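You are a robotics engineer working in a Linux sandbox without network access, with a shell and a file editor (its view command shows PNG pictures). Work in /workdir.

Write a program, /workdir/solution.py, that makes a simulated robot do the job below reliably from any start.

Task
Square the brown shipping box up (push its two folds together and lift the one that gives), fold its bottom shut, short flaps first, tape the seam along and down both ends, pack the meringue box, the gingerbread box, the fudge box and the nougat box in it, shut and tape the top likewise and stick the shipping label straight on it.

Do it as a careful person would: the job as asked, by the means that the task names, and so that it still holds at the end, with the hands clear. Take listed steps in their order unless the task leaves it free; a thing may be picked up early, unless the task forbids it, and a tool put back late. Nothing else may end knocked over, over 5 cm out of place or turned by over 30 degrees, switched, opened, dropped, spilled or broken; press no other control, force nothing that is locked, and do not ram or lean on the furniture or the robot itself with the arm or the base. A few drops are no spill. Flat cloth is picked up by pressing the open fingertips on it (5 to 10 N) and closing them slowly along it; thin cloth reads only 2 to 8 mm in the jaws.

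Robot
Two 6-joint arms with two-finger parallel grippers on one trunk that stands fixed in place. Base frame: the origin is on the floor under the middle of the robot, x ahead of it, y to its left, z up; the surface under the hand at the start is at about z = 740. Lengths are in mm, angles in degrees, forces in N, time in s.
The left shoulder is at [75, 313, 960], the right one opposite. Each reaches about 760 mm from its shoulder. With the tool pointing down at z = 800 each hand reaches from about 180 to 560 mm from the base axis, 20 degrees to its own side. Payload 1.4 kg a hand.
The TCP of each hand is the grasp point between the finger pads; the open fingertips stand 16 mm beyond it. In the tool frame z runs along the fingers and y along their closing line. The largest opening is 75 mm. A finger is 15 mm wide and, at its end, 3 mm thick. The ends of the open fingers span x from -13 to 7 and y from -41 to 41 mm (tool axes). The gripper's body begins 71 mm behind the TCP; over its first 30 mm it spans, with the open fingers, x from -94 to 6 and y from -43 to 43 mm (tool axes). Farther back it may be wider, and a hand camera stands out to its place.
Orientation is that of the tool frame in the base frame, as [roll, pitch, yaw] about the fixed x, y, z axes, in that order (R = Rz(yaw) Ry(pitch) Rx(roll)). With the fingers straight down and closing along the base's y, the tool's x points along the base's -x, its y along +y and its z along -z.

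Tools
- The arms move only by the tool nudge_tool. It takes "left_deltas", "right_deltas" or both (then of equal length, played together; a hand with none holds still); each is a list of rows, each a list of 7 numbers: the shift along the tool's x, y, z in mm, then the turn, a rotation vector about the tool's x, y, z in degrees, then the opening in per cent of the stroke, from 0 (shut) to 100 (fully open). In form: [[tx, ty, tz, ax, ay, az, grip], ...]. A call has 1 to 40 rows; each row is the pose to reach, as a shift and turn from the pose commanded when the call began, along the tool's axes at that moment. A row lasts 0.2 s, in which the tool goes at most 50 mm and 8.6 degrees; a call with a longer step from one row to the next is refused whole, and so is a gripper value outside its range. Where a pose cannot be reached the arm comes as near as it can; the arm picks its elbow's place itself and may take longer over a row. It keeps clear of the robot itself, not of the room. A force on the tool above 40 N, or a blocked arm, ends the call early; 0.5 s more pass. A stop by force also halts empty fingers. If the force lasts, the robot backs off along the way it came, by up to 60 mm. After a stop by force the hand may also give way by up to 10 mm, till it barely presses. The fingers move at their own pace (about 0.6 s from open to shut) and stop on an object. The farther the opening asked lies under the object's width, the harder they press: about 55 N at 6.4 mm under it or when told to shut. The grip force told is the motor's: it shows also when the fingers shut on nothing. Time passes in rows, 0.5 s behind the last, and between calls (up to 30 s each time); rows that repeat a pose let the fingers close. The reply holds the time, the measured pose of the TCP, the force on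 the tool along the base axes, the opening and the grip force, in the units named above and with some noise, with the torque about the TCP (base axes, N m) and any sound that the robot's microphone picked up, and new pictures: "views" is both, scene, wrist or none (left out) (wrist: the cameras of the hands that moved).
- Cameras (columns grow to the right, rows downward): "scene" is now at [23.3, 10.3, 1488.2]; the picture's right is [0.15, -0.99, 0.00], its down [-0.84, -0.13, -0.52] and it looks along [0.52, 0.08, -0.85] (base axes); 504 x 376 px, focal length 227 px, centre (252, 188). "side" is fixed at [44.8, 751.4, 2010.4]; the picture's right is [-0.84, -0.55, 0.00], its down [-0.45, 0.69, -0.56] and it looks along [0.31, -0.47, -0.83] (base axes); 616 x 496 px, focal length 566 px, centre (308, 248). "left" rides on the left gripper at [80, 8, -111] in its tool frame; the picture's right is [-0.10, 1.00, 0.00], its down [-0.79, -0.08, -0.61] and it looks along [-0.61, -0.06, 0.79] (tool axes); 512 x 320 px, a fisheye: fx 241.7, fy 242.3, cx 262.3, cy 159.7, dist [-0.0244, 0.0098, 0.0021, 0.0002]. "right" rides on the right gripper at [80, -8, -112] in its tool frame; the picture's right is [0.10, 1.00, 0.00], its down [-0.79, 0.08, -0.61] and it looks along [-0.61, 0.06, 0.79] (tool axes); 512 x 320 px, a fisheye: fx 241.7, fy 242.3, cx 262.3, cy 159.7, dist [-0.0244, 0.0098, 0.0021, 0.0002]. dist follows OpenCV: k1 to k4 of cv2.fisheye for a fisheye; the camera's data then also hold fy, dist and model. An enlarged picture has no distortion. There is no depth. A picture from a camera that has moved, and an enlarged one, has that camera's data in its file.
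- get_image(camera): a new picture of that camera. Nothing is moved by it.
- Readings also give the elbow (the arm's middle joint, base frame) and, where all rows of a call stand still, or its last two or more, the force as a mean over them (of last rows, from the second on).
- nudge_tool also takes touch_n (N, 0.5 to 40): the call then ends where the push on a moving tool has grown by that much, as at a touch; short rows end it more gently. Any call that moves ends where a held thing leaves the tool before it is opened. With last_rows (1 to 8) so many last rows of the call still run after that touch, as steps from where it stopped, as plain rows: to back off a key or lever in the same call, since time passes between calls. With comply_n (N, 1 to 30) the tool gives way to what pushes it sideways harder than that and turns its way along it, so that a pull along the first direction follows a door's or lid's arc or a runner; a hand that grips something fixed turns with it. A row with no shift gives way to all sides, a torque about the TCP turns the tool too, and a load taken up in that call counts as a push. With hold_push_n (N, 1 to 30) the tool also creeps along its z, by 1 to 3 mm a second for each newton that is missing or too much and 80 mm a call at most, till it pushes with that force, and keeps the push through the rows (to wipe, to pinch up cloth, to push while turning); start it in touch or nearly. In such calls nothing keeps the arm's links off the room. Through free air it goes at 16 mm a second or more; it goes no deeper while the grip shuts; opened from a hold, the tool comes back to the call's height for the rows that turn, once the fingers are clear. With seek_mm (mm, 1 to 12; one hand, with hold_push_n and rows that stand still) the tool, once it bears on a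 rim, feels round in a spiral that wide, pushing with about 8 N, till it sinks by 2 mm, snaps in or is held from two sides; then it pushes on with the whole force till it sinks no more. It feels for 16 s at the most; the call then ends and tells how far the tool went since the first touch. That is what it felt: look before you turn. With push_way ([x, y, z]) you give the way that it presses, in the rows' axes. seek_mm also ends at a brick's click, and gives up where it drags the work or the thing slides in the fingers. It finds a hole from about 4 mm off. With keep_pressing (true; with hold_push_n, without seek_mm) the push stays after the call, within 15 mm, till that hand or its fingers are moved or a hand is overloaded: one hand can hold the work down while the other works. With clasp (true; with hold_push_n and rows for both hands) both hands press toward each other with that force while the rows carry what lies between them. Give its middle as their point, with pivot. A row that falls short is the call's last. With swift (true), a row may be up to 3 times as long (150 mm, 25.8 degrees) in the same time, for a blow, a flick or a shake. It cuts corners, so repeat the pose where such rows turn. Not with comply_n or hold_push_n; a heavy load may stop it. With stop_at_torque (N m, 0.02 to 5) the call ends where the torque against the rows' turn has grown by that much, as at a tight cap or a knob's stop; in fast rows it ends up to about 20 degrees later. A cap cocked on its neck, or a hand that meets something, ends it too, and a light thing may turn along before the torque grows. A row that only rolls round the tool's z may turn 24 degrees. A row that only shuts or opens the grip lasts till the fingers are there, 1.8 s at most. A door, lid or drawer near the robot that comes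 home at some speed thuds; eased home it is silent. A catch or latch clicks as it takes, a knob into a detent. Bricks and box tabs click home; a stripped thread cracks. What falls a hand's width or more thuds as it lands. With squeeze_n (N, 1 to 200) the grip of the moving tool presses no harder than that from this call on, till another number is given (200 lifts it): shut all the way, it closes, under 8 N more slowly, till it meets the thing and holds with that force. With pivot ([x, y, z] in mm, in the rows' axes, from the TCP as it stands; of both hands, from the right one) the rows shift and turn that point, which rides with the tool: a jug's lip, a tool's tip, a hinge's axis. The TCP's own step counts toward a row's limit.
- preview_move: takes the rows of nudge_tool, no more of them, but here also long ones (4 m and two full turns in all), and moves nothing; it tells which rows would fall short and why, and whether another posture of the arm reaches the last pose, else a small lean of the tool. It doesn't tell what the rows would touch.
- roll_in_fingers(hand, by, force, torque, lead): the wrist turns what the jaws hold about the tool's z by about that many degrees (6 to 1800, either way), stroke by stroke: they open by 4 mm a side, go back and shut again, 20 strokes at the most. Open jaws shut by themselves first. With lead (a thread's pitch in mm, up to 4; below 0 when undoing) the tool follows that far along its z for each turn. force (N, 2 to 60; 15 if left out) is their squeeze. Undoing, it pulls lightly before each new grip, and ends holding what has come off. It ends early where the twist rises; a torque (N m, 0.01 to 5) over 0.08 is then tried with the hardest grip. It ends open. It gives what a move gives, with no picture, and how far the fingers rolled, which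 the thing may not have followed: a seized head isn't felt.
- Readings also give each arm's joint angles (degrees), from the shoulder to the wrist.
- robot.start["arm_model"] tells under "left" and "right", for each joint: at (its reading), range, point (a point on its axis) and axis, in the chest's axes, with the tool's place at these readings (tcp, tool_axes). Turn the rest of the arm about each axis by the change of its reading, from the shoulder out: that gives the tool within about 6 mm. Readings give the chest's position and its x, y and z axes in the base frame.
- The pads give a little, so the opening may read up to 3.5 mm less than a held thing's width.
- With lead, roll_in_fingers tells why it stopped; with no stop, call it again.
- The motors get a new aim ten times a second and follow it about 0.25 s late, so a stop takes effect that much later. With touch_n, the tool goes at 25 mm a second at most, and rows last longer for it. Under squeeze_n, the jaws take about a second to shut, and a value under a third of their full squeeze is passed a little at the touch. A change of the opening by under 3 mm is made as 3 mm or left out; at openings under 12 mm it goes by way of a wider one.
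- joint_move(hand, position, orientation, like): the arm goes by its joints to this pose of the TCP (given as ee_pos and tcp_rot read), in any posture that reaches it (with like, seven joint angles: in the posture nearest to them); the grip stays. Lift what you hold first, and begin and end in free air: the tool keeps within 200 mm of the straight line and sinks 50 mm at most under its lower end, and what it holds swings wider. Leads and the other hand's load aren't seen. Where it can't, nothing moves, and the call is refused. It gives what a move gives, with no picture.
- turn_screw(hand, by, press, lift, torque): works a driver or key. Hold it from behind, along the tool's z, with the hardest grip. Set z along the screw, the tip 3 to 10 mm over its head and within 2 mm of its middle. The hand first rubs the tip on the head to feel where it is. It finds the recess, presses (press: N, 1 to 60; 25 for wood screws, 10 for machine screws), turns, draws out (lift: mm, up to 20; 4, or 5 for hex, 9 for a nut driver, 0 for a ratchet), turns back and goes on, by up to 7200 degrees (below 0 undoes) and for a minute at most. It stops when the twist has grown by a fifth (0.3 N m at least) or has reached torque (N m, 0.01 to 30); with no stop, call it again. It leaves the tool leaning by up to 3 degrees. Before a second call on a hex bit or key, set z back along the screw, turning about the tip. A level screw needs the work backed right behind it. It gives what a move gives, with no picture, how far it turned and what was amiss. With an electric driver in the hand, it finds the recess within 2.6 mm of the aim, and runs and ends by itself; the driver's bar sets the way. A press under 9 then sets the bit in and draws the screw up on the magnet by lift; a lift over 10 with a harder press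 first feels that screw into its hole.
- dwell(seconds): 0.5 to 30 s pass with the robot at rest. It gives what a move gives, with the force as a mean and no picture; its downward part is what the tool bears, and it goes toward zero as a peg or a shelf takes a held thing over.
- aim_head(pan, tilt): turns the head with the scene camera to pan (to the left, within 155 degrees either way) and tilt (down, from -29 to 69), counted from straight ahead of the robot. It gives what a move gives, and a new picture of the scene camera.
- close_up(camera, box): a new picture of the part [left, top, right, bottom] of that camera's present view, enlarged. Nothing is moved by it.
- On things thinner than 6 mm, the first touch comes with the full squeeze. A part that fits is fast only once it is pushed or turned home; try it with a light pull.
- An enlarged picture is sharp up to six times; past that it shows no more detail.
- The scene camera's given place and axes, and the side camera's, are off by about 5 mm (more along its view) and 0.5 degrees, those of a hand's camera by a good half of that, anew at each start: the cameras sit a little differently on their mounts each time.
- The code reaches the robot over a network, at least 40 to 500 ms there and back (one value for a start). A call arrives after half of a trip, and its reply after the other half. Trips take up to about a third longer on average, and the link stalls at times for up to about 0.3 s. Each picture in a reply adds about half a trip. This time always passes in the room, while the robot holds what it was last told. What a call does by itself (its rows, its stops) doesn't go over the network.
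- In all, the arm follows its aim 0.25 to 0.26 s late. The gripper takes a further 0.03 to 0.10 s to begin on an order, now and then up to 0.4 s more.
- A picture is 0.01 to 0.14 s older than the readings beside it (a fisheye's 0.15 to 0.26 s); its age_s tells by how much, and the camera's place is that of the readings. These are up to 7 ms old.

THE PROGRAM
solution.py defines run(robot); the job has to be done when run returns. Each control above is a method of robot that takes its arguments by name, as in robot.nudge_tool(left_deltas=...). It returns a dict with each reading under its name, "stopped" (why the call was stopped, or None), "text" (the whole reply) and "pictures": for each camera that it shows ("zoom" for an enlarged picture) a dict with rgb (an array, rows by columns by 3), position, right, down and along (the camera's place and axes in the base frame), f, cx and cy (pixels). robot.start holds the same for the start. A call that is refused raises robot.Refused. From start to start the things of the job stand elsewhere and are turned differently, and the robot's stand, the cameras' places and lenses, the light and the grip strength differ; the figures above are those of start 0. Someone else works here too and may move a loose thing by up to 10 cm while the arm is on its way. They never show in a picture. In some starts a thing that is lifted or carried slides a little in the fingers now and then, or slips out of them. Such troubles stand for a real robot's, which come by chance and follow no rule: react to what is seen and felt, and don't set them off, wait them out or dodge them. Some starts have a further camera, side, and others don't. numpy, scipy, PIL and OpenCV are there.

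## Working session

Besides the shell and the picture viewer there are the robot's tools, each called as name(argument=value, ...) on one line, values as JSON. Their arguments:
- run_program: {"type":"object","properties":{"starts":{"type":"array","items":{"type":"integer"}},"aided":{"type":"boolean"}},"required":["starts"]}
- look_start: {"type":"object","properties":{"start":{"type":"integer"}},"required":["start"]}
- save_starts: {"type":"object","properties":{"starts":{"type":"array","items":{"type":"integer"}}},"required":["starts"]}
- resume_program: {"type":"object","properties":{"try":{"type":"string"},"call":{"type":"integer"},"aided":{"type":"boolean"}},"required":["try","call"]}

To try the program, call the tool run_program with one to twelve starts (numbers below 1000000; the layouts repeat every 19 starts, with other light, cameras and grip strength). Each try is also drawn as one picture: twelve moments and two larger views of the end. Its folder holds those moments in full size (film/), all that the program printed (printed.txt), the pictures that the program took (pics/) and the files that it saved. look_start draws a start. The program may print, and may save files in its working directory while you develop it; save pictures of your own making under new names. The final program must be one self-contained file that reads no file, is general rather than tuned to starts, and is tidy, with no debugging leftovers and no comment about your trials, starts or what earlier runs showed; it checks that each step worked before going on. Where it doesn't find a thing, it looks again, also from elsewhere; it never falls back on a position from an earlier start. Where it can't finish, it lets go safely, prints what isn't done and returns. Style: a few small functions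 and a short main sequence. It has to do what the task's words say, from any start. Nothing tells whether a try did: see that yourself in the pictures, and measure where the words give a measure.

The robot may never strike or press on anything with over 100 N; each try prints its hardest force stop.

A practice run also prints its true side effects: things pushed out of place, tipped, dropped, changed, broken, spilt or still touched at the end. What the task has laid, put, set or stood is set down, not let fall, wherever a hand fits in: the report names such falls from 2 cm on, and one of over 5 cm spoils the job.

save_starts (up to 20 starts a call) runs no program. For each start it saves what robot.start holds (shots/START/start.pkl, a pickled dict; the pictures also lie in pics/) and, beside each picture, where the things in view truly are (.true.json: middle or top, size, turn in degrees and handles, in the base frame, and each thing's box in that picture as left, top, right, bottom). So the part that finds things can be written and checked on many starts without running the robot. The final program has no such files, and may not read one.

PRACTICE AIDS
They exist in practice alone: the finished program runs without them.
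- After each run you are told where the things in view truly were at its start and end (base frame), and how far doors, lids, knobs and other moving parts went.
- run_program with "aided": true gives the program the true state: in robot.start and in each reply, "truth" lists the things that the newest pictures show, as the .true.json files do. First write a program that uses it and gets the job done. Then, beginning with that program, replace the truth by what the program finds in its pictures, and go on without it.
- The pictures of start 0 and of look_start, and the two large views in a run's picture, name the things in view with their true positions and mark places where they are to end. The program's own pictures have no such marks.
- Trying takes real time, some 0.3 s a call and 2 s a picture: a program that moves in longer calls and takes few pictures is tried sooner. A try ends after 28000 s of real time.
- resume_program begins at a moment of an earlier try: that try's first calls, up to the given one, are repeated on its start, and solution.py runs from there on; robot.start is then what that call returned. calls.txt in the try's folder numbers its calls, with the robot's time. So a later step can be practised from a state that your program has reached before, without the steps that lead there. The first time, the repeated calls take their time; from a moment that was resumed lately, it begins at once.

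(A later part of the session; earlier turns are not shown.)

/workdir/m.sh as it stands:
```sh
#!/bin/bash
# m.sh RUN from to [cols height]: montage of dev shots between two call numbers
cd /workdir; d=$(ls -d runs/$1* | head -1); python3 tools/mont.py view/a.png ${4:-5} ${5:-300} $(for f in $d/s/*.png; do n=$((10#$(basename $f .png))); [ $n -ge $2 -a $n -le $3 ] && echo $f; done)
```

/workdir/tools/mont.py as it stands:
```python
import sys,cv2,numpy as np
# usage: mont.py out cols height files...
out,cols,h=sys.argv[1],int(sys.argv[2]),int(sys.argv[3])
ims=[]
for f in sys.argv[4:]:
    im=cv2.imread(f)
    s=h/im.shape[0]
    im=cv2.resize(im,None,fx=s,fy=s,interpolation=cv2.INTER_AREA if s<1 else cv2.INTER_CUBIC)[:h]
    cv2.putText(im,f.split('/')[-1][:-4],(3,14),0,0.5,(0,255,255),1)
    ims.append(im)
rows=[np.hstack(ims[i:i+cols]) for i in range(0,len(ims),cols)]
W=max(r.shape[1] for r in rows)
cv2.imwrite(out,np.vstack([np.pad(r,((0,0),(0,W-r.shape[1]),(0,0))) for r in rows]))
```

```bash
cd /workdir; sed -n '/== 8 put/,$p' runs/094_start15/log.txt | cut -c1-260 | head -40; echo; sed -n '/== 7 tape/,/== 8/p' runs/094_start15/log.txt | cut -c1-170
```

```text
== 8 put_gun call 408 t=719 17:03
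easiest 0  0.0
see gun right [10.3  4.   1.7] [-0.  -0.7  3.6] 0.76
see gun right [ 0.4  1.2 -0.7] [-0.   0.2  3. ] 0.73
MISS put_gun the gun isn't in the fingers
   gun [ 341.3  -16.  1141.9] [ 570.7  -28.2 1112.4] box [443.3   1.4 871. ] [{'centre': [426.0, -16.0, 1165.0], 'yaw': 7.0, 'tilt': 90, 'handles': [[334.0, -28.0, 1146.0]]}]
#430 miss! | bbf=90 bw=92 fbf=90 lbf=90 lw=88 rbf=90 rw=88 | in [443.0, -5.0, 916.0] -23.0 | tips [ 331.5   -6.7 1138.4] [ 374.2   -7.1 1142.6] | F [ 4 21  0] [ -2 -17  -5]
easiest 0  0.0
route right 7 (0, 22) 18.629165080079133 100.6383104151515
see gun right [ 1.1 -0.9  5.9] [-0.  10.1  0.6] 0.78
see gun right [-2.3  0.3 -0.5] [-0.   0.3 -1.9] 0.71
MISS put_gun the gun isn't in the fingers
   gun [ 327.4   -0.1 1129.5] [ 556.7    0.7 1097.3] box [443.3   1.4 871. ] [{'centre': [414.0, -4.0, 1152.0], 'yaw': 0.0, 'tilt': 89, 'handles': [[321.0, -5.0, 1134.0]]}]
#458 miss! | bbf=90 bw=92 fbf=90 lbf=90 lw=88 rbf=90 rw=88 | in [443.0, -5.0, 916.0] -23.0 | tips [ 319.   -15.3 1136.4] [ 363.3   10.2 1129.8] | F [-1  2 -6] [ 1 -2 -1]
easiest 0  0.0
see gun right [1.9 1.5 0.5] [ 0.  -0.4  2.9] 0.74
see gun right [-4.   2.3 -0.6] [ 0.   0.5 -2.4] 0.71
MISS put_gun the gun isn't in the fingers
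GAVE UP
== None withdraw call 483 t=896 17:07
   gun [ 324.3    1.4 1127.8] [ 553.2    3.1 1093.5] box [443.3   1.4 871. ] [{'centre': [413.0, -2.0, 1148.0], 'yaw': 1.0, 'tilt': 89, 'handles': [[319.0, -3.0, 1131.0]]}]
#484 miss! | bbf=90 bw=92 fbf=90 lbf=90 lw=88 rbf=90 rw=88 | in [443.0, -5.0, 916.0] -23.0 | tips [ 326.2   -9.6 1132.8] [ 362.3   11.6 1127.8] | F [-3  4 -4] [ 5  0 -1]
== 17 put_gun call 491 t=924 17:08
easiest 0  0.0
see gun right [ 6.1 -1.3  1.4] [-0.   2.3  4.1] 0.75
see gun right [-3.6  0.6 -0.5] [0.  0.2 0.2] 0.71
MISS put_gun the gun isn't in the fingers
   gun [ 326.     0.7 1126.1] [ 554.9   -1.5 1091.5] box [443.3   1.4 871. ] [{'centre': [412.0, -4.0, 1147.0], 'yaw': 0.0, 'tilt': 89, 'handles': [[318.0, -4.0, 1130.0]]}]
#512 miss! | bbf=90 bw=92 fbf=90 lbf=90 lw=88 rbf=90 rw=88 | in [443.0, -5.0, 916.0] -23.0 | tips [ 325.2  -10.6 1132.1] [ 362.1    9.9 1126. ] | F [-4  4 -1] [ 0 -2 -1]
easiest 0  0.0
see gun right [0.8 2.9 0.6] [ 0.  -0.2  3.2] 0.77
see gun right [-3.3  1.4 -1.5] [ 0.   0.5 -1. ] 0.71
see gun left [ 4.2 -0.4  4.3] [ 0.  -1.7  3.4] 0.72
route right 12 (np.float64(0.8276301851008085), 37) 23.178839522043276 24.247787856377485
see gun right [ 3.8 -1.3 -1.1] [-0.   0.1  3.2] 0.76
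found tape gun [ 343.  -249.8  769. ] -1.4 0.8 0.83

== 7 tape call 233 t=441 16:58
search (44, 88, 52, 88) [444.2  -3.9 871. ] 65.8 0.45 0.84 (44, 88, 52, 88):1.45 (90, 90, 90, 90):1.30
flaps (45, 88, 48, 88) [443.1  -2.5 871. ] 67.1 0.52
easiest 0 -5 0.0
found tape gun [ 346.6 -256.7  769. ] -2.0 0.78 0.82
easiest 0  0.0
confirm tape gun [-3.9 -6.3] 0.77 [-3.9 -6.3] 0.77
see gun right [ 3.6  1.7 -3.7] [0.  0.4 2.8] 0.79
see gun right [-3.  -0.4 -1.9] [ 0.   0.2 -2.4] 0.79
see gun left [-6.  -3.4  1.2] [ 0.  -0.4 -3. ] 0.77
see gun right [ 1.8  0.1 -0.9] [ 0.  -0.4 -1.1] 0.75
confirm shipping box [ 1.  -2.4] 0.48 [ 1.1 -2. ] 0.48
   gun [ 645.6  -87.7 1170.7] [592.3 -62.  946.9] box [443.1  -2.5 871. ] [{'centre': [650.0, -94.0, 1086.0], 'yaw': 152.0, 'tilt': 91, 'handles': [[643.0, -92.0, 1181.0]
#307 shut! -2.1 | bbf=90 bw=92 fbf=90 lbf=90 lw=88 rbf=90 | in [443.0, -5.0, 916.0] -23.0 | tips [363.2  29.  921.4] [ 645.1  -76.8 1128. ] | F [-1 -2 23] [-14  -1  -8]
[-148.  -68.   97.] [-149.7   -0.4  -65. ] trim [0. 0. 0.] 0 0 L [83.5  3.2  1. ] [ 1.  1. 18.] [ 0. -1. -0.]
   gun [ 635.4  -84.2 1082.3] [581.2 -60.3 858.5] box [443.1  -2.5 871. ] [{'centre': [641.0, -91.0, 998.0], 'yaw': 156.0, 'tilt': 90, 'handles': [[634.0, -88.0, 1093.0]]
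#314 before! | bbf=90 bw=92 fbf=90 lbf=90 lw=88 rbf=90 rw=88 | in [444.0, -4.0, 916.0] -23.0 | tips [364.9  27.  924.5] [ 634.7  -73.5 1039.5] | F [-1  0 18] [0 1 0]
[-126.  -68.   97.    2.    0.] [-124.2   -2.3  -68.6] trim [-0.   1.1  3.4] 0 0 L [84.   3.   0.4] [-0.  1. 18.] [-10.  -4.  -7.]
[-126.  -68.   97.    4.    0.] [-123.    -2.1  -68.7] trim [-0.   1.5  3.6] 0 0 L [84.   3.   0.4] [-0.  1. 18.] [-15.  -6.  -5.]
[-126.  -68.   97.    6.    0.] [-121.6   -1.8  -68.2] trim [-0.   1.8  3.7] 0 0 L [84.   3.   0.4] [-0.  1. 18.] [-15.  -6.  -5.]
[-126.  -68.   97.    9.    0.] [-118.6   -2.   -68.4] trim [-0.   2.2  3.9] 0 0 L [84.   3.   0.4] [ 1.  1. 19.] [-17.  -5.  -6.]
[-130.3  -57.    97.     9.     0. ] [-118.7   -1.   -58.3] trim [-0.   2.2  3.9] 0 0 L [83.9  3.1  1.1] [-0.  2. 18.] [-2.  1. -9.]
[-130.3  -46.    97.     9.     0. ] [-118.3   -0.8  -52.1] trim [0.  2.4 4. ] 1 0 L [83.9  3.1  1.1] [ 0.  1. 18.] [ -6.  -1. -10.]
[-130.3  -35.    97.     9.     0. ] [-118.7   -0.   -36.9] trim [0.  2.8 4.8] 2 0 L [84.3  2.9  0.9] [ 2.  1. 18.] [ -6.  -2. -10.]
[-130.3  -24.    97.     9.     0. ] [-117.9    0.2  -23.9] trim [0.  2.9 5. ] 2 0 L [84.7  2.7  0.8] [ 1.  2. 19.] [ -5.  -2. -10.]
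[-130.3  -13.    97.     9.     0. ] [-116.9    0.7  -12.8] trim [0.  2.9 5. ] 3 0 L [85.9  2.3  1.1] [ 1.  1. 18.] [ -6.  -2. -10.]
   gun [ 616.8  -74.1 1131. ] [550.5 -48.6 910.7] box [443.1  -2.5 871. ] [{'centre': [623.0, -85.0, 1045.0], 'yaw': 161.0, 'tilt': 89, 'handles': [[619.0, -83.0, 1140.0]
#327 wall1! | bbf=90 bw=92 fbf=90 lbf=90 lw=88 rbf=90 | in [442.0, -3.0, 917.0] -23.0 | tips [363.1  28.8 924.6] [ 613.7  -63.  1088.4] | F [-2  0 18] [  6  -1 -10]
[-130.3   -8.    97.     5.     0. ] [-119.1    0.3   -6.5] trim [-0.   2.6  4.7] 3 0 L [86.1  3.   1.1] [ 1.  1. 17.] [ -1.  -0. -10.]
[-131.3   -6.    97.     0.     0. ] [-125.1    2.2   -0.5] trim [-0.  -0.2  2.1] 3 0 L [84.   3.2  0.7] [ 1.  1. 19.] [ 3.  1. -5.]
[-132.3   21.    97. ] [-132.9    0.4   21.6] trim [0. 0. 0.] 3 0 L [85.9  3.5  0.8] [-3.  1. 12.] [11.  7. -7.]
[-99.3  21.   97. ] [-99.5  -1.5  20.7] trim [0. 0. 0.] 4 0 L [85.5  3.7  0.9] [-4.  1. 12.] [-5. -2. -6.]
[-99.3  12.   97.    0.    2. ] [-97.    1.5   8.3] trim [-0.1 -0.3 -0. ] 4 0 L [85.5  3.7  0.9] [-3.  1. 12.] [-11.  -6.   1.]
[-99.3  12.   97.    0.    6. ] [-97.2   0.4   7.3] trim [-0.2 -0.3 -0. ] 4 0 L [85.5  3.7  0.9] [-3.  0. 12.] [-10.  -5.   5.]
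[-99.3  12.   97.    0.   11. ] [-97.6   0.6   7. ] trim [-0.3 -0.4 -0. ] 4 0 L [85.5  3.7  0.9] [-3.  0. 12.] [-5. -3.  6.]
[-87.   12.   93.2   0.   11. ] [-94.7   1.4   5.4] trim [-0.3 -0.4 -0. ] 4 0 L [86.   3.5  0.4] [-2.  1. 13.] [-9. -4.  6.]
[-75.   12.   89.4   0.   11. ] [-82.6   0.6   6.2] trim [ 0.1 -0.8  0. ] 5 0 L [85.9  3.5  1. ] [-2.  0. 13.] [-9. -3.  7.]
[-63.   12.   85.6   0.   11. ] [-65.3   1.6   5.7] trim [ 0.5 -1.   0. ] 6 0 L [85.9  3.5  1. ] [-3.  1. 11.] [-8. -4.  6.]
[-51.   12.   81.8   0.   11. ] [-50.6   1.7   4.7] trim [ 0.7 -1.3 -0. ] 6 0 L [85.9  3.5  1. ] [-2. -0. 12.] [-7. -3.  5.]
[-39.  12.  78.   0.  11.] [-37.2   0.7   4.2] trim [ 0.6 -1.7 -0. ] 7 0 L [85.9  3.5  1. ] [-2.  2. 13.] [-6. -4.  6.]
   gun [ 465.   -10.5 1158.8] [477.1 -17.6 927.7] box [443.1  -2.5 871. ] [{'centre': [498.0, -31.0, 1084.0], 'yaw': -24.0, 'tilt': 90, 'handles': [[464.0, -16.0, 1172.0]
#349 mid! | bbf=90 bw=92 fbf=90 lbf=90 lw=88 rbf=90 | in [444.0, -4.0, 916.0] -23.0 | tips [362.6  27.6 924.5] [ 476.7   -5.7 1116.5] | F [ 2 -2 13] [7 1 6]
[-27.   12.   74.2   0.   11. ] [-23.    1.7   4.4] trim [ 0.5 -1.9 -0. ] 8 0 L [ 359.1 -378.9   79.9] [-1.  0.  3.] [-6. -4.  6.]
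[-15.   12.   70.8   0.   11. ] [-11.1   1.4   3.8] trim [ 0.2 -2.4 -0. ] 9 0 L [ 358.7 -379.1   79.9] [-2. -0.  3.] [-7. -4.  6.]
[-3.  12.  67.9  0.  11. ] [-2.7  2.4  4.3] trim [-0.1 -2.8 -0. ] 9 0 L [ 358.8 -378.8   79.5] [-2.  0.  3.] [-6. -3.  6.]
[ 9. 12. 65.  0. 11.] [12.8 -0.1  4.2] trim [-0.2 -3.4 -0. ] 10 0 L [ 358.8 -378.8   79.5] [-0.  0.  5.] [-5. -4.  5.]
[21. 12. 62.  0. 11.] [24.6  0.5  3.9] trim [-0.5 -3.6 -0. ] 11 0 L [ 358.8 -378.8   79.1] [-2.  0.  5.] [-5. -4.  5.]
[33.  12.  59.1  0.  11. ] [35.6  0.7  4.8] trim [-0.9 -3.9 -0. ] 11 0 L [ 359.  -378.5   78.6] [-2.  0.  2.] [-5. -5.  3.]
[45.  12.  56.2  0.  11. ] [47.9  0.9  4.7] trim [-1.2 -4.3 -0. ] 12 0 L [ 359.  -378.5   78.6] [-1.  0.  3.] [-4. -5.  5.]
[57.  12.  53.9  0.  11. ] [57.1  1.3  4.5] trim [-1.6 -4.7 -0. ] 12 0 L [ 359.  -378.5   78.6] [-2. -0.  3.] [-5. -5.  4.]
[69. 12. 52.  0. 11.] [72.2  0.5  4.4] trim [-1.7 -5.1 -0. ] 13 0 L [ 359.4 -378.7   78.6] [-1. -0.  3.] [-3. -4.  5.]
[81. 12. 50.  0. 11.] [83.8  1.5  3.5] trim [-2.1 -5.5 -0. ] 14 0 L [ 359.4 -378.7   78.6] [-0. -0.  4.] [-3. -6.  4.]
[93.  12.  48.1  0.  11. ] [94.   0.9  4.9] trim [-2.3 -5.5 -0. ] 14 0 L [ 359.5 -378.3   78.2] [-1.  0.  2.] [-4. -4.  4.]
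bear {'left': array([-3.2,  3.4, -2.3])}
[105.  12.  47.   0.  11.] [106.9   1.8   4.8] trim [-2.4 -5.5 -0. ] 15 0 L [ 19.8 -59.9   0.1] [-8.  0. 16.] [-3. -1.  4.]
[106.  13.  47.   0.   0.] [105.6   1.3  19.5] trim [ 0.8  0.1 -0. ] 15 0 L [ 20.1 -60.1  -0.6] [-7.  1. 15.] [-1. -1. -7.]
[140.  16.  47.] [140.   -1.   17.2] trim [0. 0. 0.] 15 0 L [ 23.5 -60.5  -3.2] [-5.  1. 20.] [ 0.  2. -1.]
[138. -15.  47.] [137.7  -0.4 -15.3] trim [0. 0. 0.] 15 0 L [ 23.5 -60.2  -3.1] [-4.  0. 19.] [ 1. -0.  0.]
[126. -15.  47.  -2.   0.] [125.3  -1.1 -16. ] trim [0.  0.5 0.3] 15 0 L [ 23.5 -60.2  -3.1] [-5.  1. 20.] [ 4. -6. -3.]
[126. -15.  47.  -4.   0.] [123.8  -0.4 -16.6] trim [0.  0.8 0.6] 15 0 L [ 23.5 -60.2  -3.1] [-4.  2. 20.] [ 5. -8. -5.]
[126. -15.  47.  -6.   0.] [122.4   0.4 -16.1] trim [0.  0.9 0.7] 16 0 L [ 23.5 -60.2  -3.1] [-5.  1. 20.] [ 7. -6. -5.]
[126. -15.  47.  -9.   0.] [120.3   1.  -15.2] trim [-0.   0.6  0.6] 16 0 L [ 23.5 -60.2  -3.1] [-5.  0. 20.] [10. -9. -3.]
[132. -27.  47.  -9.   0.] [120.4  -0.4 -19.2] trim [-0.   0.6  0.6] 16 0 L [ 23.5 -60.2  -3.1] [-5.  2. 19.] [ 4. -0.  2.]
[132. -40.  47.  -9.   0.] [120.4   0.9 -35. ] trim [-0.  -0.5 -0.5] 17 0 L [ 23.1 -60.2  -3.1] [-3.  0. 20.] [ 5. -1.  2.]
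[132. -53.  47.  -9.   0.] [120.8   2.4 -51.3] trim [-0.  -1.6 -1.5] 18 0 L [ 23.1 -60.2  -3.1] [-4.  1. 19.] [ 4. -1.  1.]
[132. -66.  47.  -9.   0.] [120.8   2.1 -63.7] trim [-0.  -2.5 -2.2] 18 0 L [ 23.1 -60.2  -3.1] [-5.  1. 20.] [ 4. -1.  2.]
   gun [ 210.7   97.1 1049.9] [331.   42.5 859.8] box [443.1  -2.5 871. ] [{'centre': [273.0, 65.0, 1001.0], 'yaw': -24.0, 'tilt': 90, 'handles': [[203.0, 96.0, 1057.0]]}
#396 down! | bbf=90 bw=92 fbf=90 lbf=90 lw=88 rbf=90 rw=88 | in [443.0, -5.0, 916.0] -23.0 | tips [445.2  61.9 920.4] [ 241.5   93.3 1018.6] | F [ 4 -3 20] [-3  3  2]
  #397 heard: snap
[132. -66.  53.  -6.   0.] [124.3  -0.5 -63.2] trim [-0.  -3.9 -3.4] 18 1 L [ 23.1 -60.3  -3.1] [-5.  1. 19.] [  6.   2. -10.]
[132. -66.  59.  -6.   0.] [126.6  -6.3 -59.1] trim [ 0.  -2.  -3.9] 18 1 L [ 23.1 -60.   -3. ] [-4.  2. 19.] [ 7.  0. -7.]
route right 13 (0, 30) 14.028738806448843 24.688264289595764
search (90, 90, 90, 90) [445.4  -0.6 871. ] 65.8 0.39 0.88 (90, 90, 90, 90):1.39
flaps (90, 90, 90, 90) [443.3   1.4 871. ] 67.1 0.44
tape [50. 50. 50. 51. 49. 49. 49. 49. 49. 49. 50. 48. 47. 47. 46. 48. 48. 48. 47. 47. 47. 35. 35. 33.]
== 8 put_gun call 408 t=719 17:03
```

View /workdir/runs/094_start7/film.png

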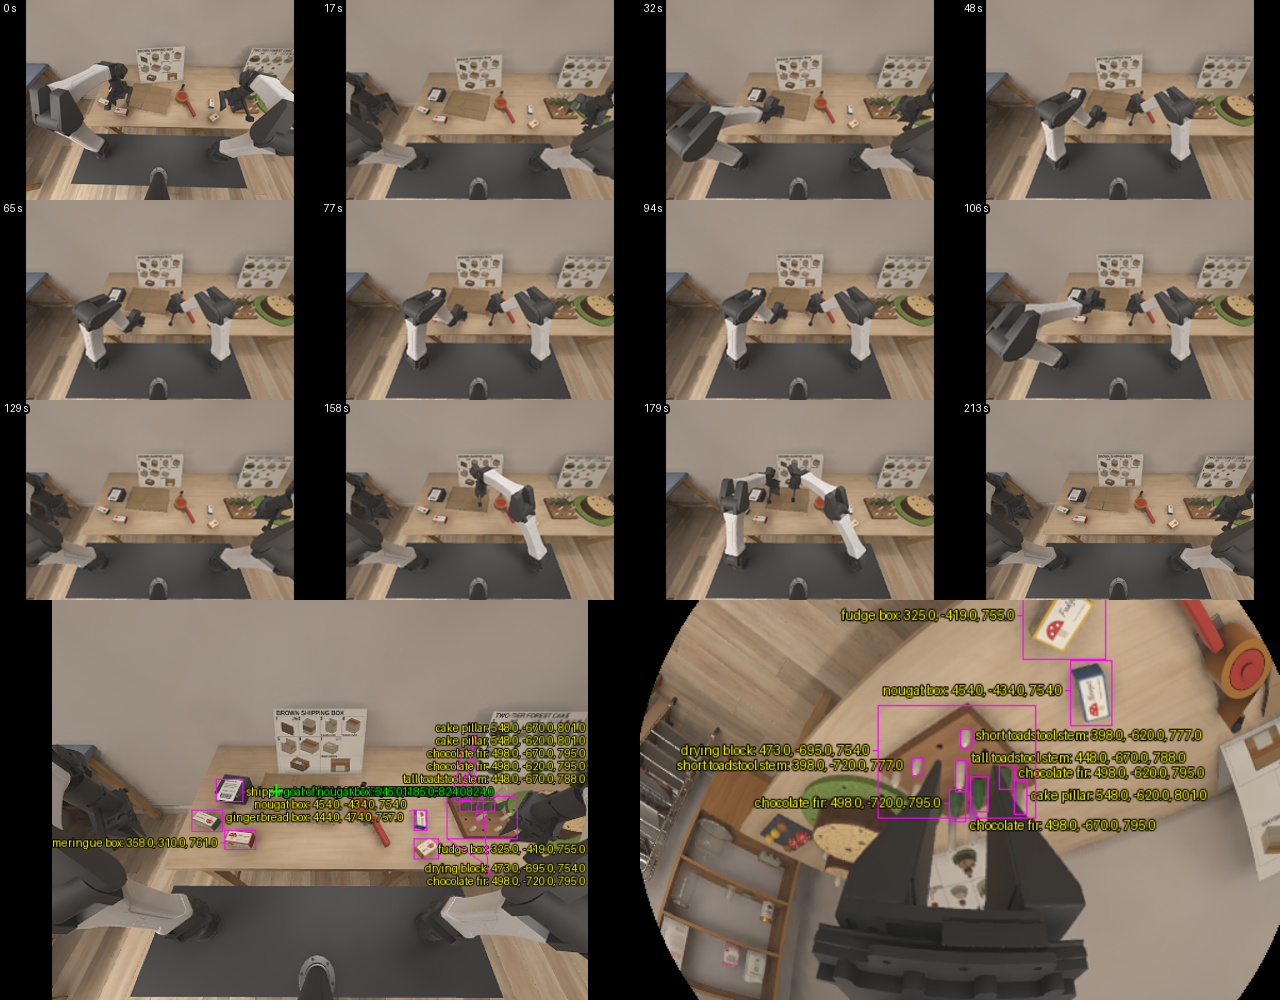

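```bash
cd /workdir; sed -n '/== 4 st/,/== 7/p;/== 9 tu/,$p' runs/094_start14/log.txt | grep -v "^easiest 0" | cut -c1-215
```

```text
== 4 stand_up call 143 t=248 16:56
search 90 [ 467.9 -132.2  740. ] 3.7 0.55 0.9 90:1.55 96:1.51 84:1.36
confirm shipping box [0.1 0.3] 0.5 [0.1 0.2] 0.5
#158 tipped | bw=93 lw=87 rw=87 | in [484.0, -48.0, 884.0] -92.0 | tips [472.6 -26.2 999.4] [ 249.8 -484.5  999. ] | F [-2  4 -3] [ 3 -2  2]
#160 pinch 2.7 | bw=94 lw=86 rw=86 | in [487.0, -47.0, 899.0] -91.0 | tips [ 473.   -26.2 1000.3] [ 249.4 -484.2  999. ] | F [-2  4  0] [ 3 -2  2]
#162 hangs! | bbf=-2 bw=94 lw=86 rw=86 | in [416.0, -2.0, 932.0] -75.0 | tips [485.8  42.5 995.2] [ 249.4 -484.2  999. ] | F [-14   6  -8] [ 2 -2  1]
#168 moved! | bbf=2 bw=94 lw=86 rw=86 | in [413.0, 0.0, 924.0] -75.0 | tips [480.9  40.8 978.9] [ 248.5 -484.5  999. ] | F [2 0 6] [ 2 -1  2]
UNREACH 1 left 0 [ 25.7  44.1  30.2  88.   71.5 -43.4]
UNREACH 2 left 2 [ 24.8  45.7  24.   92.9  71.3 -44.2]
search (0, 0, 0, 0) [419.5 -20.7 871. ] 12.1 0.37 0.84 (0, 0, 0, 0):1.37
flaps (0, 0, 6, 3) [415.7 -22.2 871. ] 15.4 0.46
== 5 fold_short call 173 t=304 16:56
search (0, 0, 0, 0) [419.7 -20.7 871. ] 12.0 0.37 0.83 (0, 0, 0, 0):1.37 (0, 81, 0, 81):1.25
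flaps (0, 0, 6, 3) [416.  -22.1 871. ] 15.3 0.47
confirm shipping box [-0.1  0.4] 0.48 [-0.1  0.3] 0.48
#198 held! | bw=92 lbf=136 lw=88 rbf=132 rw=88 | in [422.0, -18.0, 916.0] -75.0 | tips [395.8  42.4 874.7] [430.  -85.8 875.7] | F [ 3 -6  3] [-1  4  6]
search (0, 81, 0, 81) [420.8 -20.  871. ] 13.0 0.48 0.91 (0, 81, 0, 81):1.48 (0, 0, 0, 0):1.28
flaps (-3, 78, 0, 90) [420.5 -19.6 871. ] 13.2 0.47
== 6 fold_long call 203 t=371 16:57
search (0, 81, 0, 81) [420.4 -19.9 871. ] 12.7 0.47 0.9 (0, 81, 0, 81):1.47 (0, 86, 48, 86):1.22 (44, 88, 52, 88):1.14
flaps (0, 78, 0, 90) [419.9 -19.6 871. ] 13.2 0.47
confirm shipping box [-3.3 -0.5] 0.53 [-3.1 -0.6] 0.53
search (0, 86, 48, 86) [424.  -17.9 871. ] 13.5 0.43 0.87 (0, 86, 48, 86):1.43 (0, 81, 0, 81):1.20
flaps (0, 86, 42, 86) [424.1 -18.3 871. ] 13.3 0.49
#253 moved! | bbf=42 bw=92 lbf=84 lw=88 rbf=89 rw=88 | in [408.0, -7.0, 917.0] -75.0 | tips [319.3  -1.8 972.8] [ 250.2 -482.9  998. ] | F [ 7 -5  5] [1 1 2]
search (0, 86, 48, 86) [405.1  -6.1 871. ] 14.7 0.43 0.86 (0, 86, 48, 86):1.43 (0, 81, 0, 81):1.16
flaps (0, 86, 42, 86) [405.2  -8.6 871. ] 15.0 0.49
#279 flat! | bbf=90 bw=92 lbf=90 lw=88 rbf=90 rw=88 | in [405.0, -7.0, 916.0] -75.0 | tips [301.4  50.1 975.4] [435.8 -12.  921.7] | F [1 0 1] [ 6  1 10]
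#290 moved! | bbf=53 bw=92 fbf=47 lbf=89 lw=88 rbf=89 | in [440.0, -7.0, 916.0] -23.0 | tips [346.1 -13.9 959.4] [ 414.4  -17.9 1034.3] | F [0 1 4] [ 2  1 -2]
search (44, 88, 52, 88) [440.4  -7.5 871. ] 66.6 0.51 0.85 (44, 88, 52, 88):1.51 (0, 86, 48, 86):1.32
flaps (45, 88, 54, 88) [439.4  -7.6 871. ] 67.0 0.57
== 7 tape call 296 t=574 16:59
== 9 turn_over call 534 t=985 17:09
search (90, 90, 90, 90) [440.1  -7.6 871. ] 65.3 0.39 0.86 (90, 90, 90, 90):1.39
flaps (90, 90, 90, 90) [438.9  -5.8 871. ] 66.7 0.43
confirm shipping box [ 0.5 -0.1] 0.43 [ 0.5 -0.3] 0.44
#549 lift! | bbf=90 bw=92 fbf=90 lbf=90 lw=88 | in [453.0, -13.0, 946.0] -23.0 | tips [431.6  82.4 877.2] [369.7 -69.3 883.3] | F [10  4 -2] [-2 -6 -7]
#553 turned! | bbf=90 bw=92 fbf=90 lbf=90 lw=88 | in [405.0, 4.0, 822.0] 156.0 | tips [399.5  89.9 921.4] [335.6 -62.9 915.2] | F [-8  6 -3] [-10  -5  -4]
search (0, 0, 0, 0) [402.7   2.5 792.5] 67.9 0.42 0.67 (0, 0, 0, 0):1.42
flaps (0, 0, 0, 3) [401.7   2.5 792.5] 67.8 0.41
== 10 pack call 562 t=1042 17:10
search (0, 0, 0, 0) [402.4   2.2 792.5] 67.7 0.42 0.67 (0, 0, 0, 0):1.42
flaps (0, 0, 0, 3) [402.2   2.2 792.5] 67.8 0.42
#577 moved! | bbf=90 bw=92 fbf=90 lw=88 rw=88 | in [407.0, -10.0, 748.0] 105.0 | tips [318.8  -0.1 893.9] [ 255.2 -484.9 1001.1] | F [ 0 -3  3] [-2  4 -3]
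search (0, 0, 0, 0) [402.3  -5.5 792.5] 16.1 0.45 0.76 (0, 0, 0, 0):1.45
flaps (0, 0, 0, 3) [404.   -4.4 792.5] 12.9 0.45
found meringue box [363.2 277.5 740. ] 89.9 0.81 0.87
easiest 1 [57] 0.6
confirm meringue box [1.6 2.3] 0.75 [1.4 2.4] 0.76
confirm shipping box [ 1.4 -0.6] 0.45 [ 1.4 -0.6] 0.45
#610 down! 1.2 | bbf=90 bw=92 fbf=90 lbf=90 lw=88 rw=88 | in [410.0, -11.0, 748.0] 105.0 | tips [448.5 -66.8 772.2] [ 255.5 -486.4 1001.9] | F [1 0 4] [-1  2 -1]
== 11 pack call 613 t=1138 17:12
search (0, 0, 0, 0) [413.4  -6.5 792.5] 15.1 0.44 0.72 (0, 0, 0, 0):1.44
flaps (0, 0, 0, 0) [414.   -5.  792.5] 12.0 0.47
found gingerbread box [338.1 401.4 740. ] 29.0 0.7 0.78
confirm gingerbread box [-2.2 -1.8] 0.77 [-2.2 -1.7] 0.78
confirm shipping box [-2.2  2.2] 0.48 [-2.4  2.2] 0.48
#650 down! 2.4 | bbf=90 bw=92 fbf=90 lbf=90 lw=88 rbf=90 | in [417.0, -9.0, 748.0] 104.0 | tips [401.7 -81.3 765.4] [ 255.3 -486.7 1001.5] | F [0 0 4] [ 0  1 -1]
== 12 pack call 653 t=1199 17:13
search (0, 0, 0, 0) [413.5  -8.8 792.5] 14.4 0.44 0.66 (0, 0, 0, 0):1.44
flaps (-3, 0, 0, 0) [415.1  -7.2 792.5] 11.2 0.46
found fudge box [ 317.2 -399.3  740. ] -145.8 0.58 0.91
easiest 1 [57] 0.6
confirm fudge box [5.9 0.5] 0.9 [5.9 0.4] 0.9
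MISS pack the fingers missed the fudge box
#669 miss! | lbf=90 lw=88 | in [417.0, -12.0, 748.0] 103.0 | tips [ 267.5  491.  1001.1] [ 321.2 -398.6  751.3] | F [4 4 2] [-1 -2  3]
search (0, 0, 0, 0) [412.5  -8.7 792.5] 14.6 0.43 0.66 (0, 0, 0, 0):1.43
flaps (-3, 0, 0, 0) [414.9  -7.3 792.5] 11.2 0.45
found fudge box [ 284.  -444.9  740. ] -149.1 0.63 0.9
easiest 1 [57] 0.6
confirm fudge box [7.4 1.7] 0.91 [7.3 1.8] 0.91
confirm shipping box [-0.7  1.4] 0.51 [-0.9  1.4] 0.51
#707 down! -0.1 | bbf=90 bw=92 fbf=90 lbf=90 lw=88 rtf=-2 rw=88 | in [415.0, -10.0, 748.0] 102.0 | tips [ 265.7  489.7 1001.1] [373.5  55.2 759.9] | F [2 2 0] [ 2 -1  6]
== 13 pack call 710 t=1295 17:14
search (0, 0, 0, 0) [411.4  -5.7 792.5] 13.7 0.43 0.67 (0, 0, 0, 0):1.43
flaps (-3, 0, 0, 0) [412.4  -4.1 792.5] 10.3 0.44
found nougat box [ 545.2 -463.1  740. ] -88.4 0.73 0.89
easiest 2 [63] 1.1
confirm nougat box [0.5 8.3] 0.93 [0.4 8.5] 0.94
easiest 1 5 1.6
confirm shipping box [-0.8 -0.4] 0.49 [-0.8 -0.3] 0.5
#749 down! 5.8 | bbf=90 bw=92 fbf=90 lbf=90 lw=88 rtf=-2 rw=88 | in [414.0, -5.0, 748.0] 102.0 | tips [ 264.3  489.1 1001.5] [433.8  63.1 765.8] | F [1 2 0] [1 0 4]
== 14 fold_short call 752 t=1364 17:15
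search (0, 0, 0, 0) [416.    0.6 792.5] 12.2 0.44 0.62 (0, 0, 0, 0):1.44 (0, 81, 0, 81):1.33
flaps (-3, 0, 0, 0) [416.7   1.7 792.5] 9.0 0.46
confirm shipping box [ 0.1 -0. ] 0.46 [ 0.5 -0.1] 0.46
#777 held! | bbf=90 bw=92 fbf=90 lbf=90 ltf=127 lw=88 rbf=90 rtf=134 rw=88 | in [419.0, -3.0, 748.0] 101.0 | tips [398.5  67.  799.3] [435.3 -63.  802.9] | F [-2 -3  9] [ 0  2 10]
search (0, 81, 0, 81) [413.7   4.1 792.5] 9.4 0.46 0.82 (0, 81, 0, 81):1.46 (0, 0, 0, 0):1.24
flaps (0, 90, 0, 78) [414.6   3.6 792.5] 6.7 0.5
== 15 fold_long call 782 t=1428 17:15
search (0, 81, 0, 81) [413.5   3.8 792.5] 9.6 0.45 0.81 (0, 81, 0, 81):1.45 (0, 86, 48, 86):1.21 (44, 88, 52, 88):1.09
flaps (0, 90, 0, 78) [415.2   3.6 792.5] 6.8 0.5
#796 moved! | bbf=90 bw=92 fbf=90 ltf=76 lw=88 rtf=81 rw=88 | in [406.0, -13.0, 748.0] 105.0 | tips [316.9  -3.3 894.3] [ 253.5 -485.3 1002. ] | F [ 3 -2  6] [ 1  0 -3]
search (0, 81, 0, 81) [402.3  -9.7 792.5] 15.1 0.49 0.81 (0, 81, 0, 81):1.49 (0, 86, 48, 86):1.21 (44, 88, 52, 88):1.10
flaps (0, 81, 0, 75) [404.1  -8.3 792.5] 12.8 0.53
confirm shipping box [-0.9  0.5] 0.52 [-0.5  0.4] 0.52
search (0, 86, 48, 86) [404.   -9.6 792.5] 13.0 0.42 0.76 (0, 86, 48, 86):1.42 (0, 81, 0, 81):1.16
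flaps (0, 86, 30, 86) [405.8  -7.6 792.5] 11.2 0.54
#848 flat! | bbf=90 btf=90 bw=92 lbf=90 ltf=90 lw=88 rtf=90 rw=88 | in [407.0, -15.0, 748.0] 101.0 | tips [307.7  58.1 895. ] [447.4 -12.1 842.4] | F [-4  2  1] [ 8  0 11]
#859 moved! | bbf=90 btf=53 bw=92 fbf=90 ftf=44 lbf=90 ltf=89 rtf=89 rw=88 | in [447.0, -16.0, 748.0] 156.0 | tips [345.1 -17.3 881.8] [413.4 -17.3 954.9] | F [-1 -2  4] [ 2  0 -3]
STOP None ["left hand out of reach, approached as far as the arm can: row 2 (row 2: the arm would meet the robot's body; short by 8.0 mm and 1.0 degrees)"]
route left 19 (np.float64(0.3976529688760486), 36) -4.67529742495249 106.47992975671411
search (44, 88, 52, 88) [437.6 -13.9 792.5] 65.4 0.55 0.81 (44, 88, 52, 88):1.55 (0, 86, 48, 86):1.31
flaps (39, 88, 54, 88) [440.  -14.2 792.5] 65.1 0.55
== 16 tape call 866 t=1617 17:18
DEADLINE
```

```bash
cd /workdir; ./m.sh 094_start14 143 900 7 200; ls runs/094_start14/s | wc -l
```

```text
44
```

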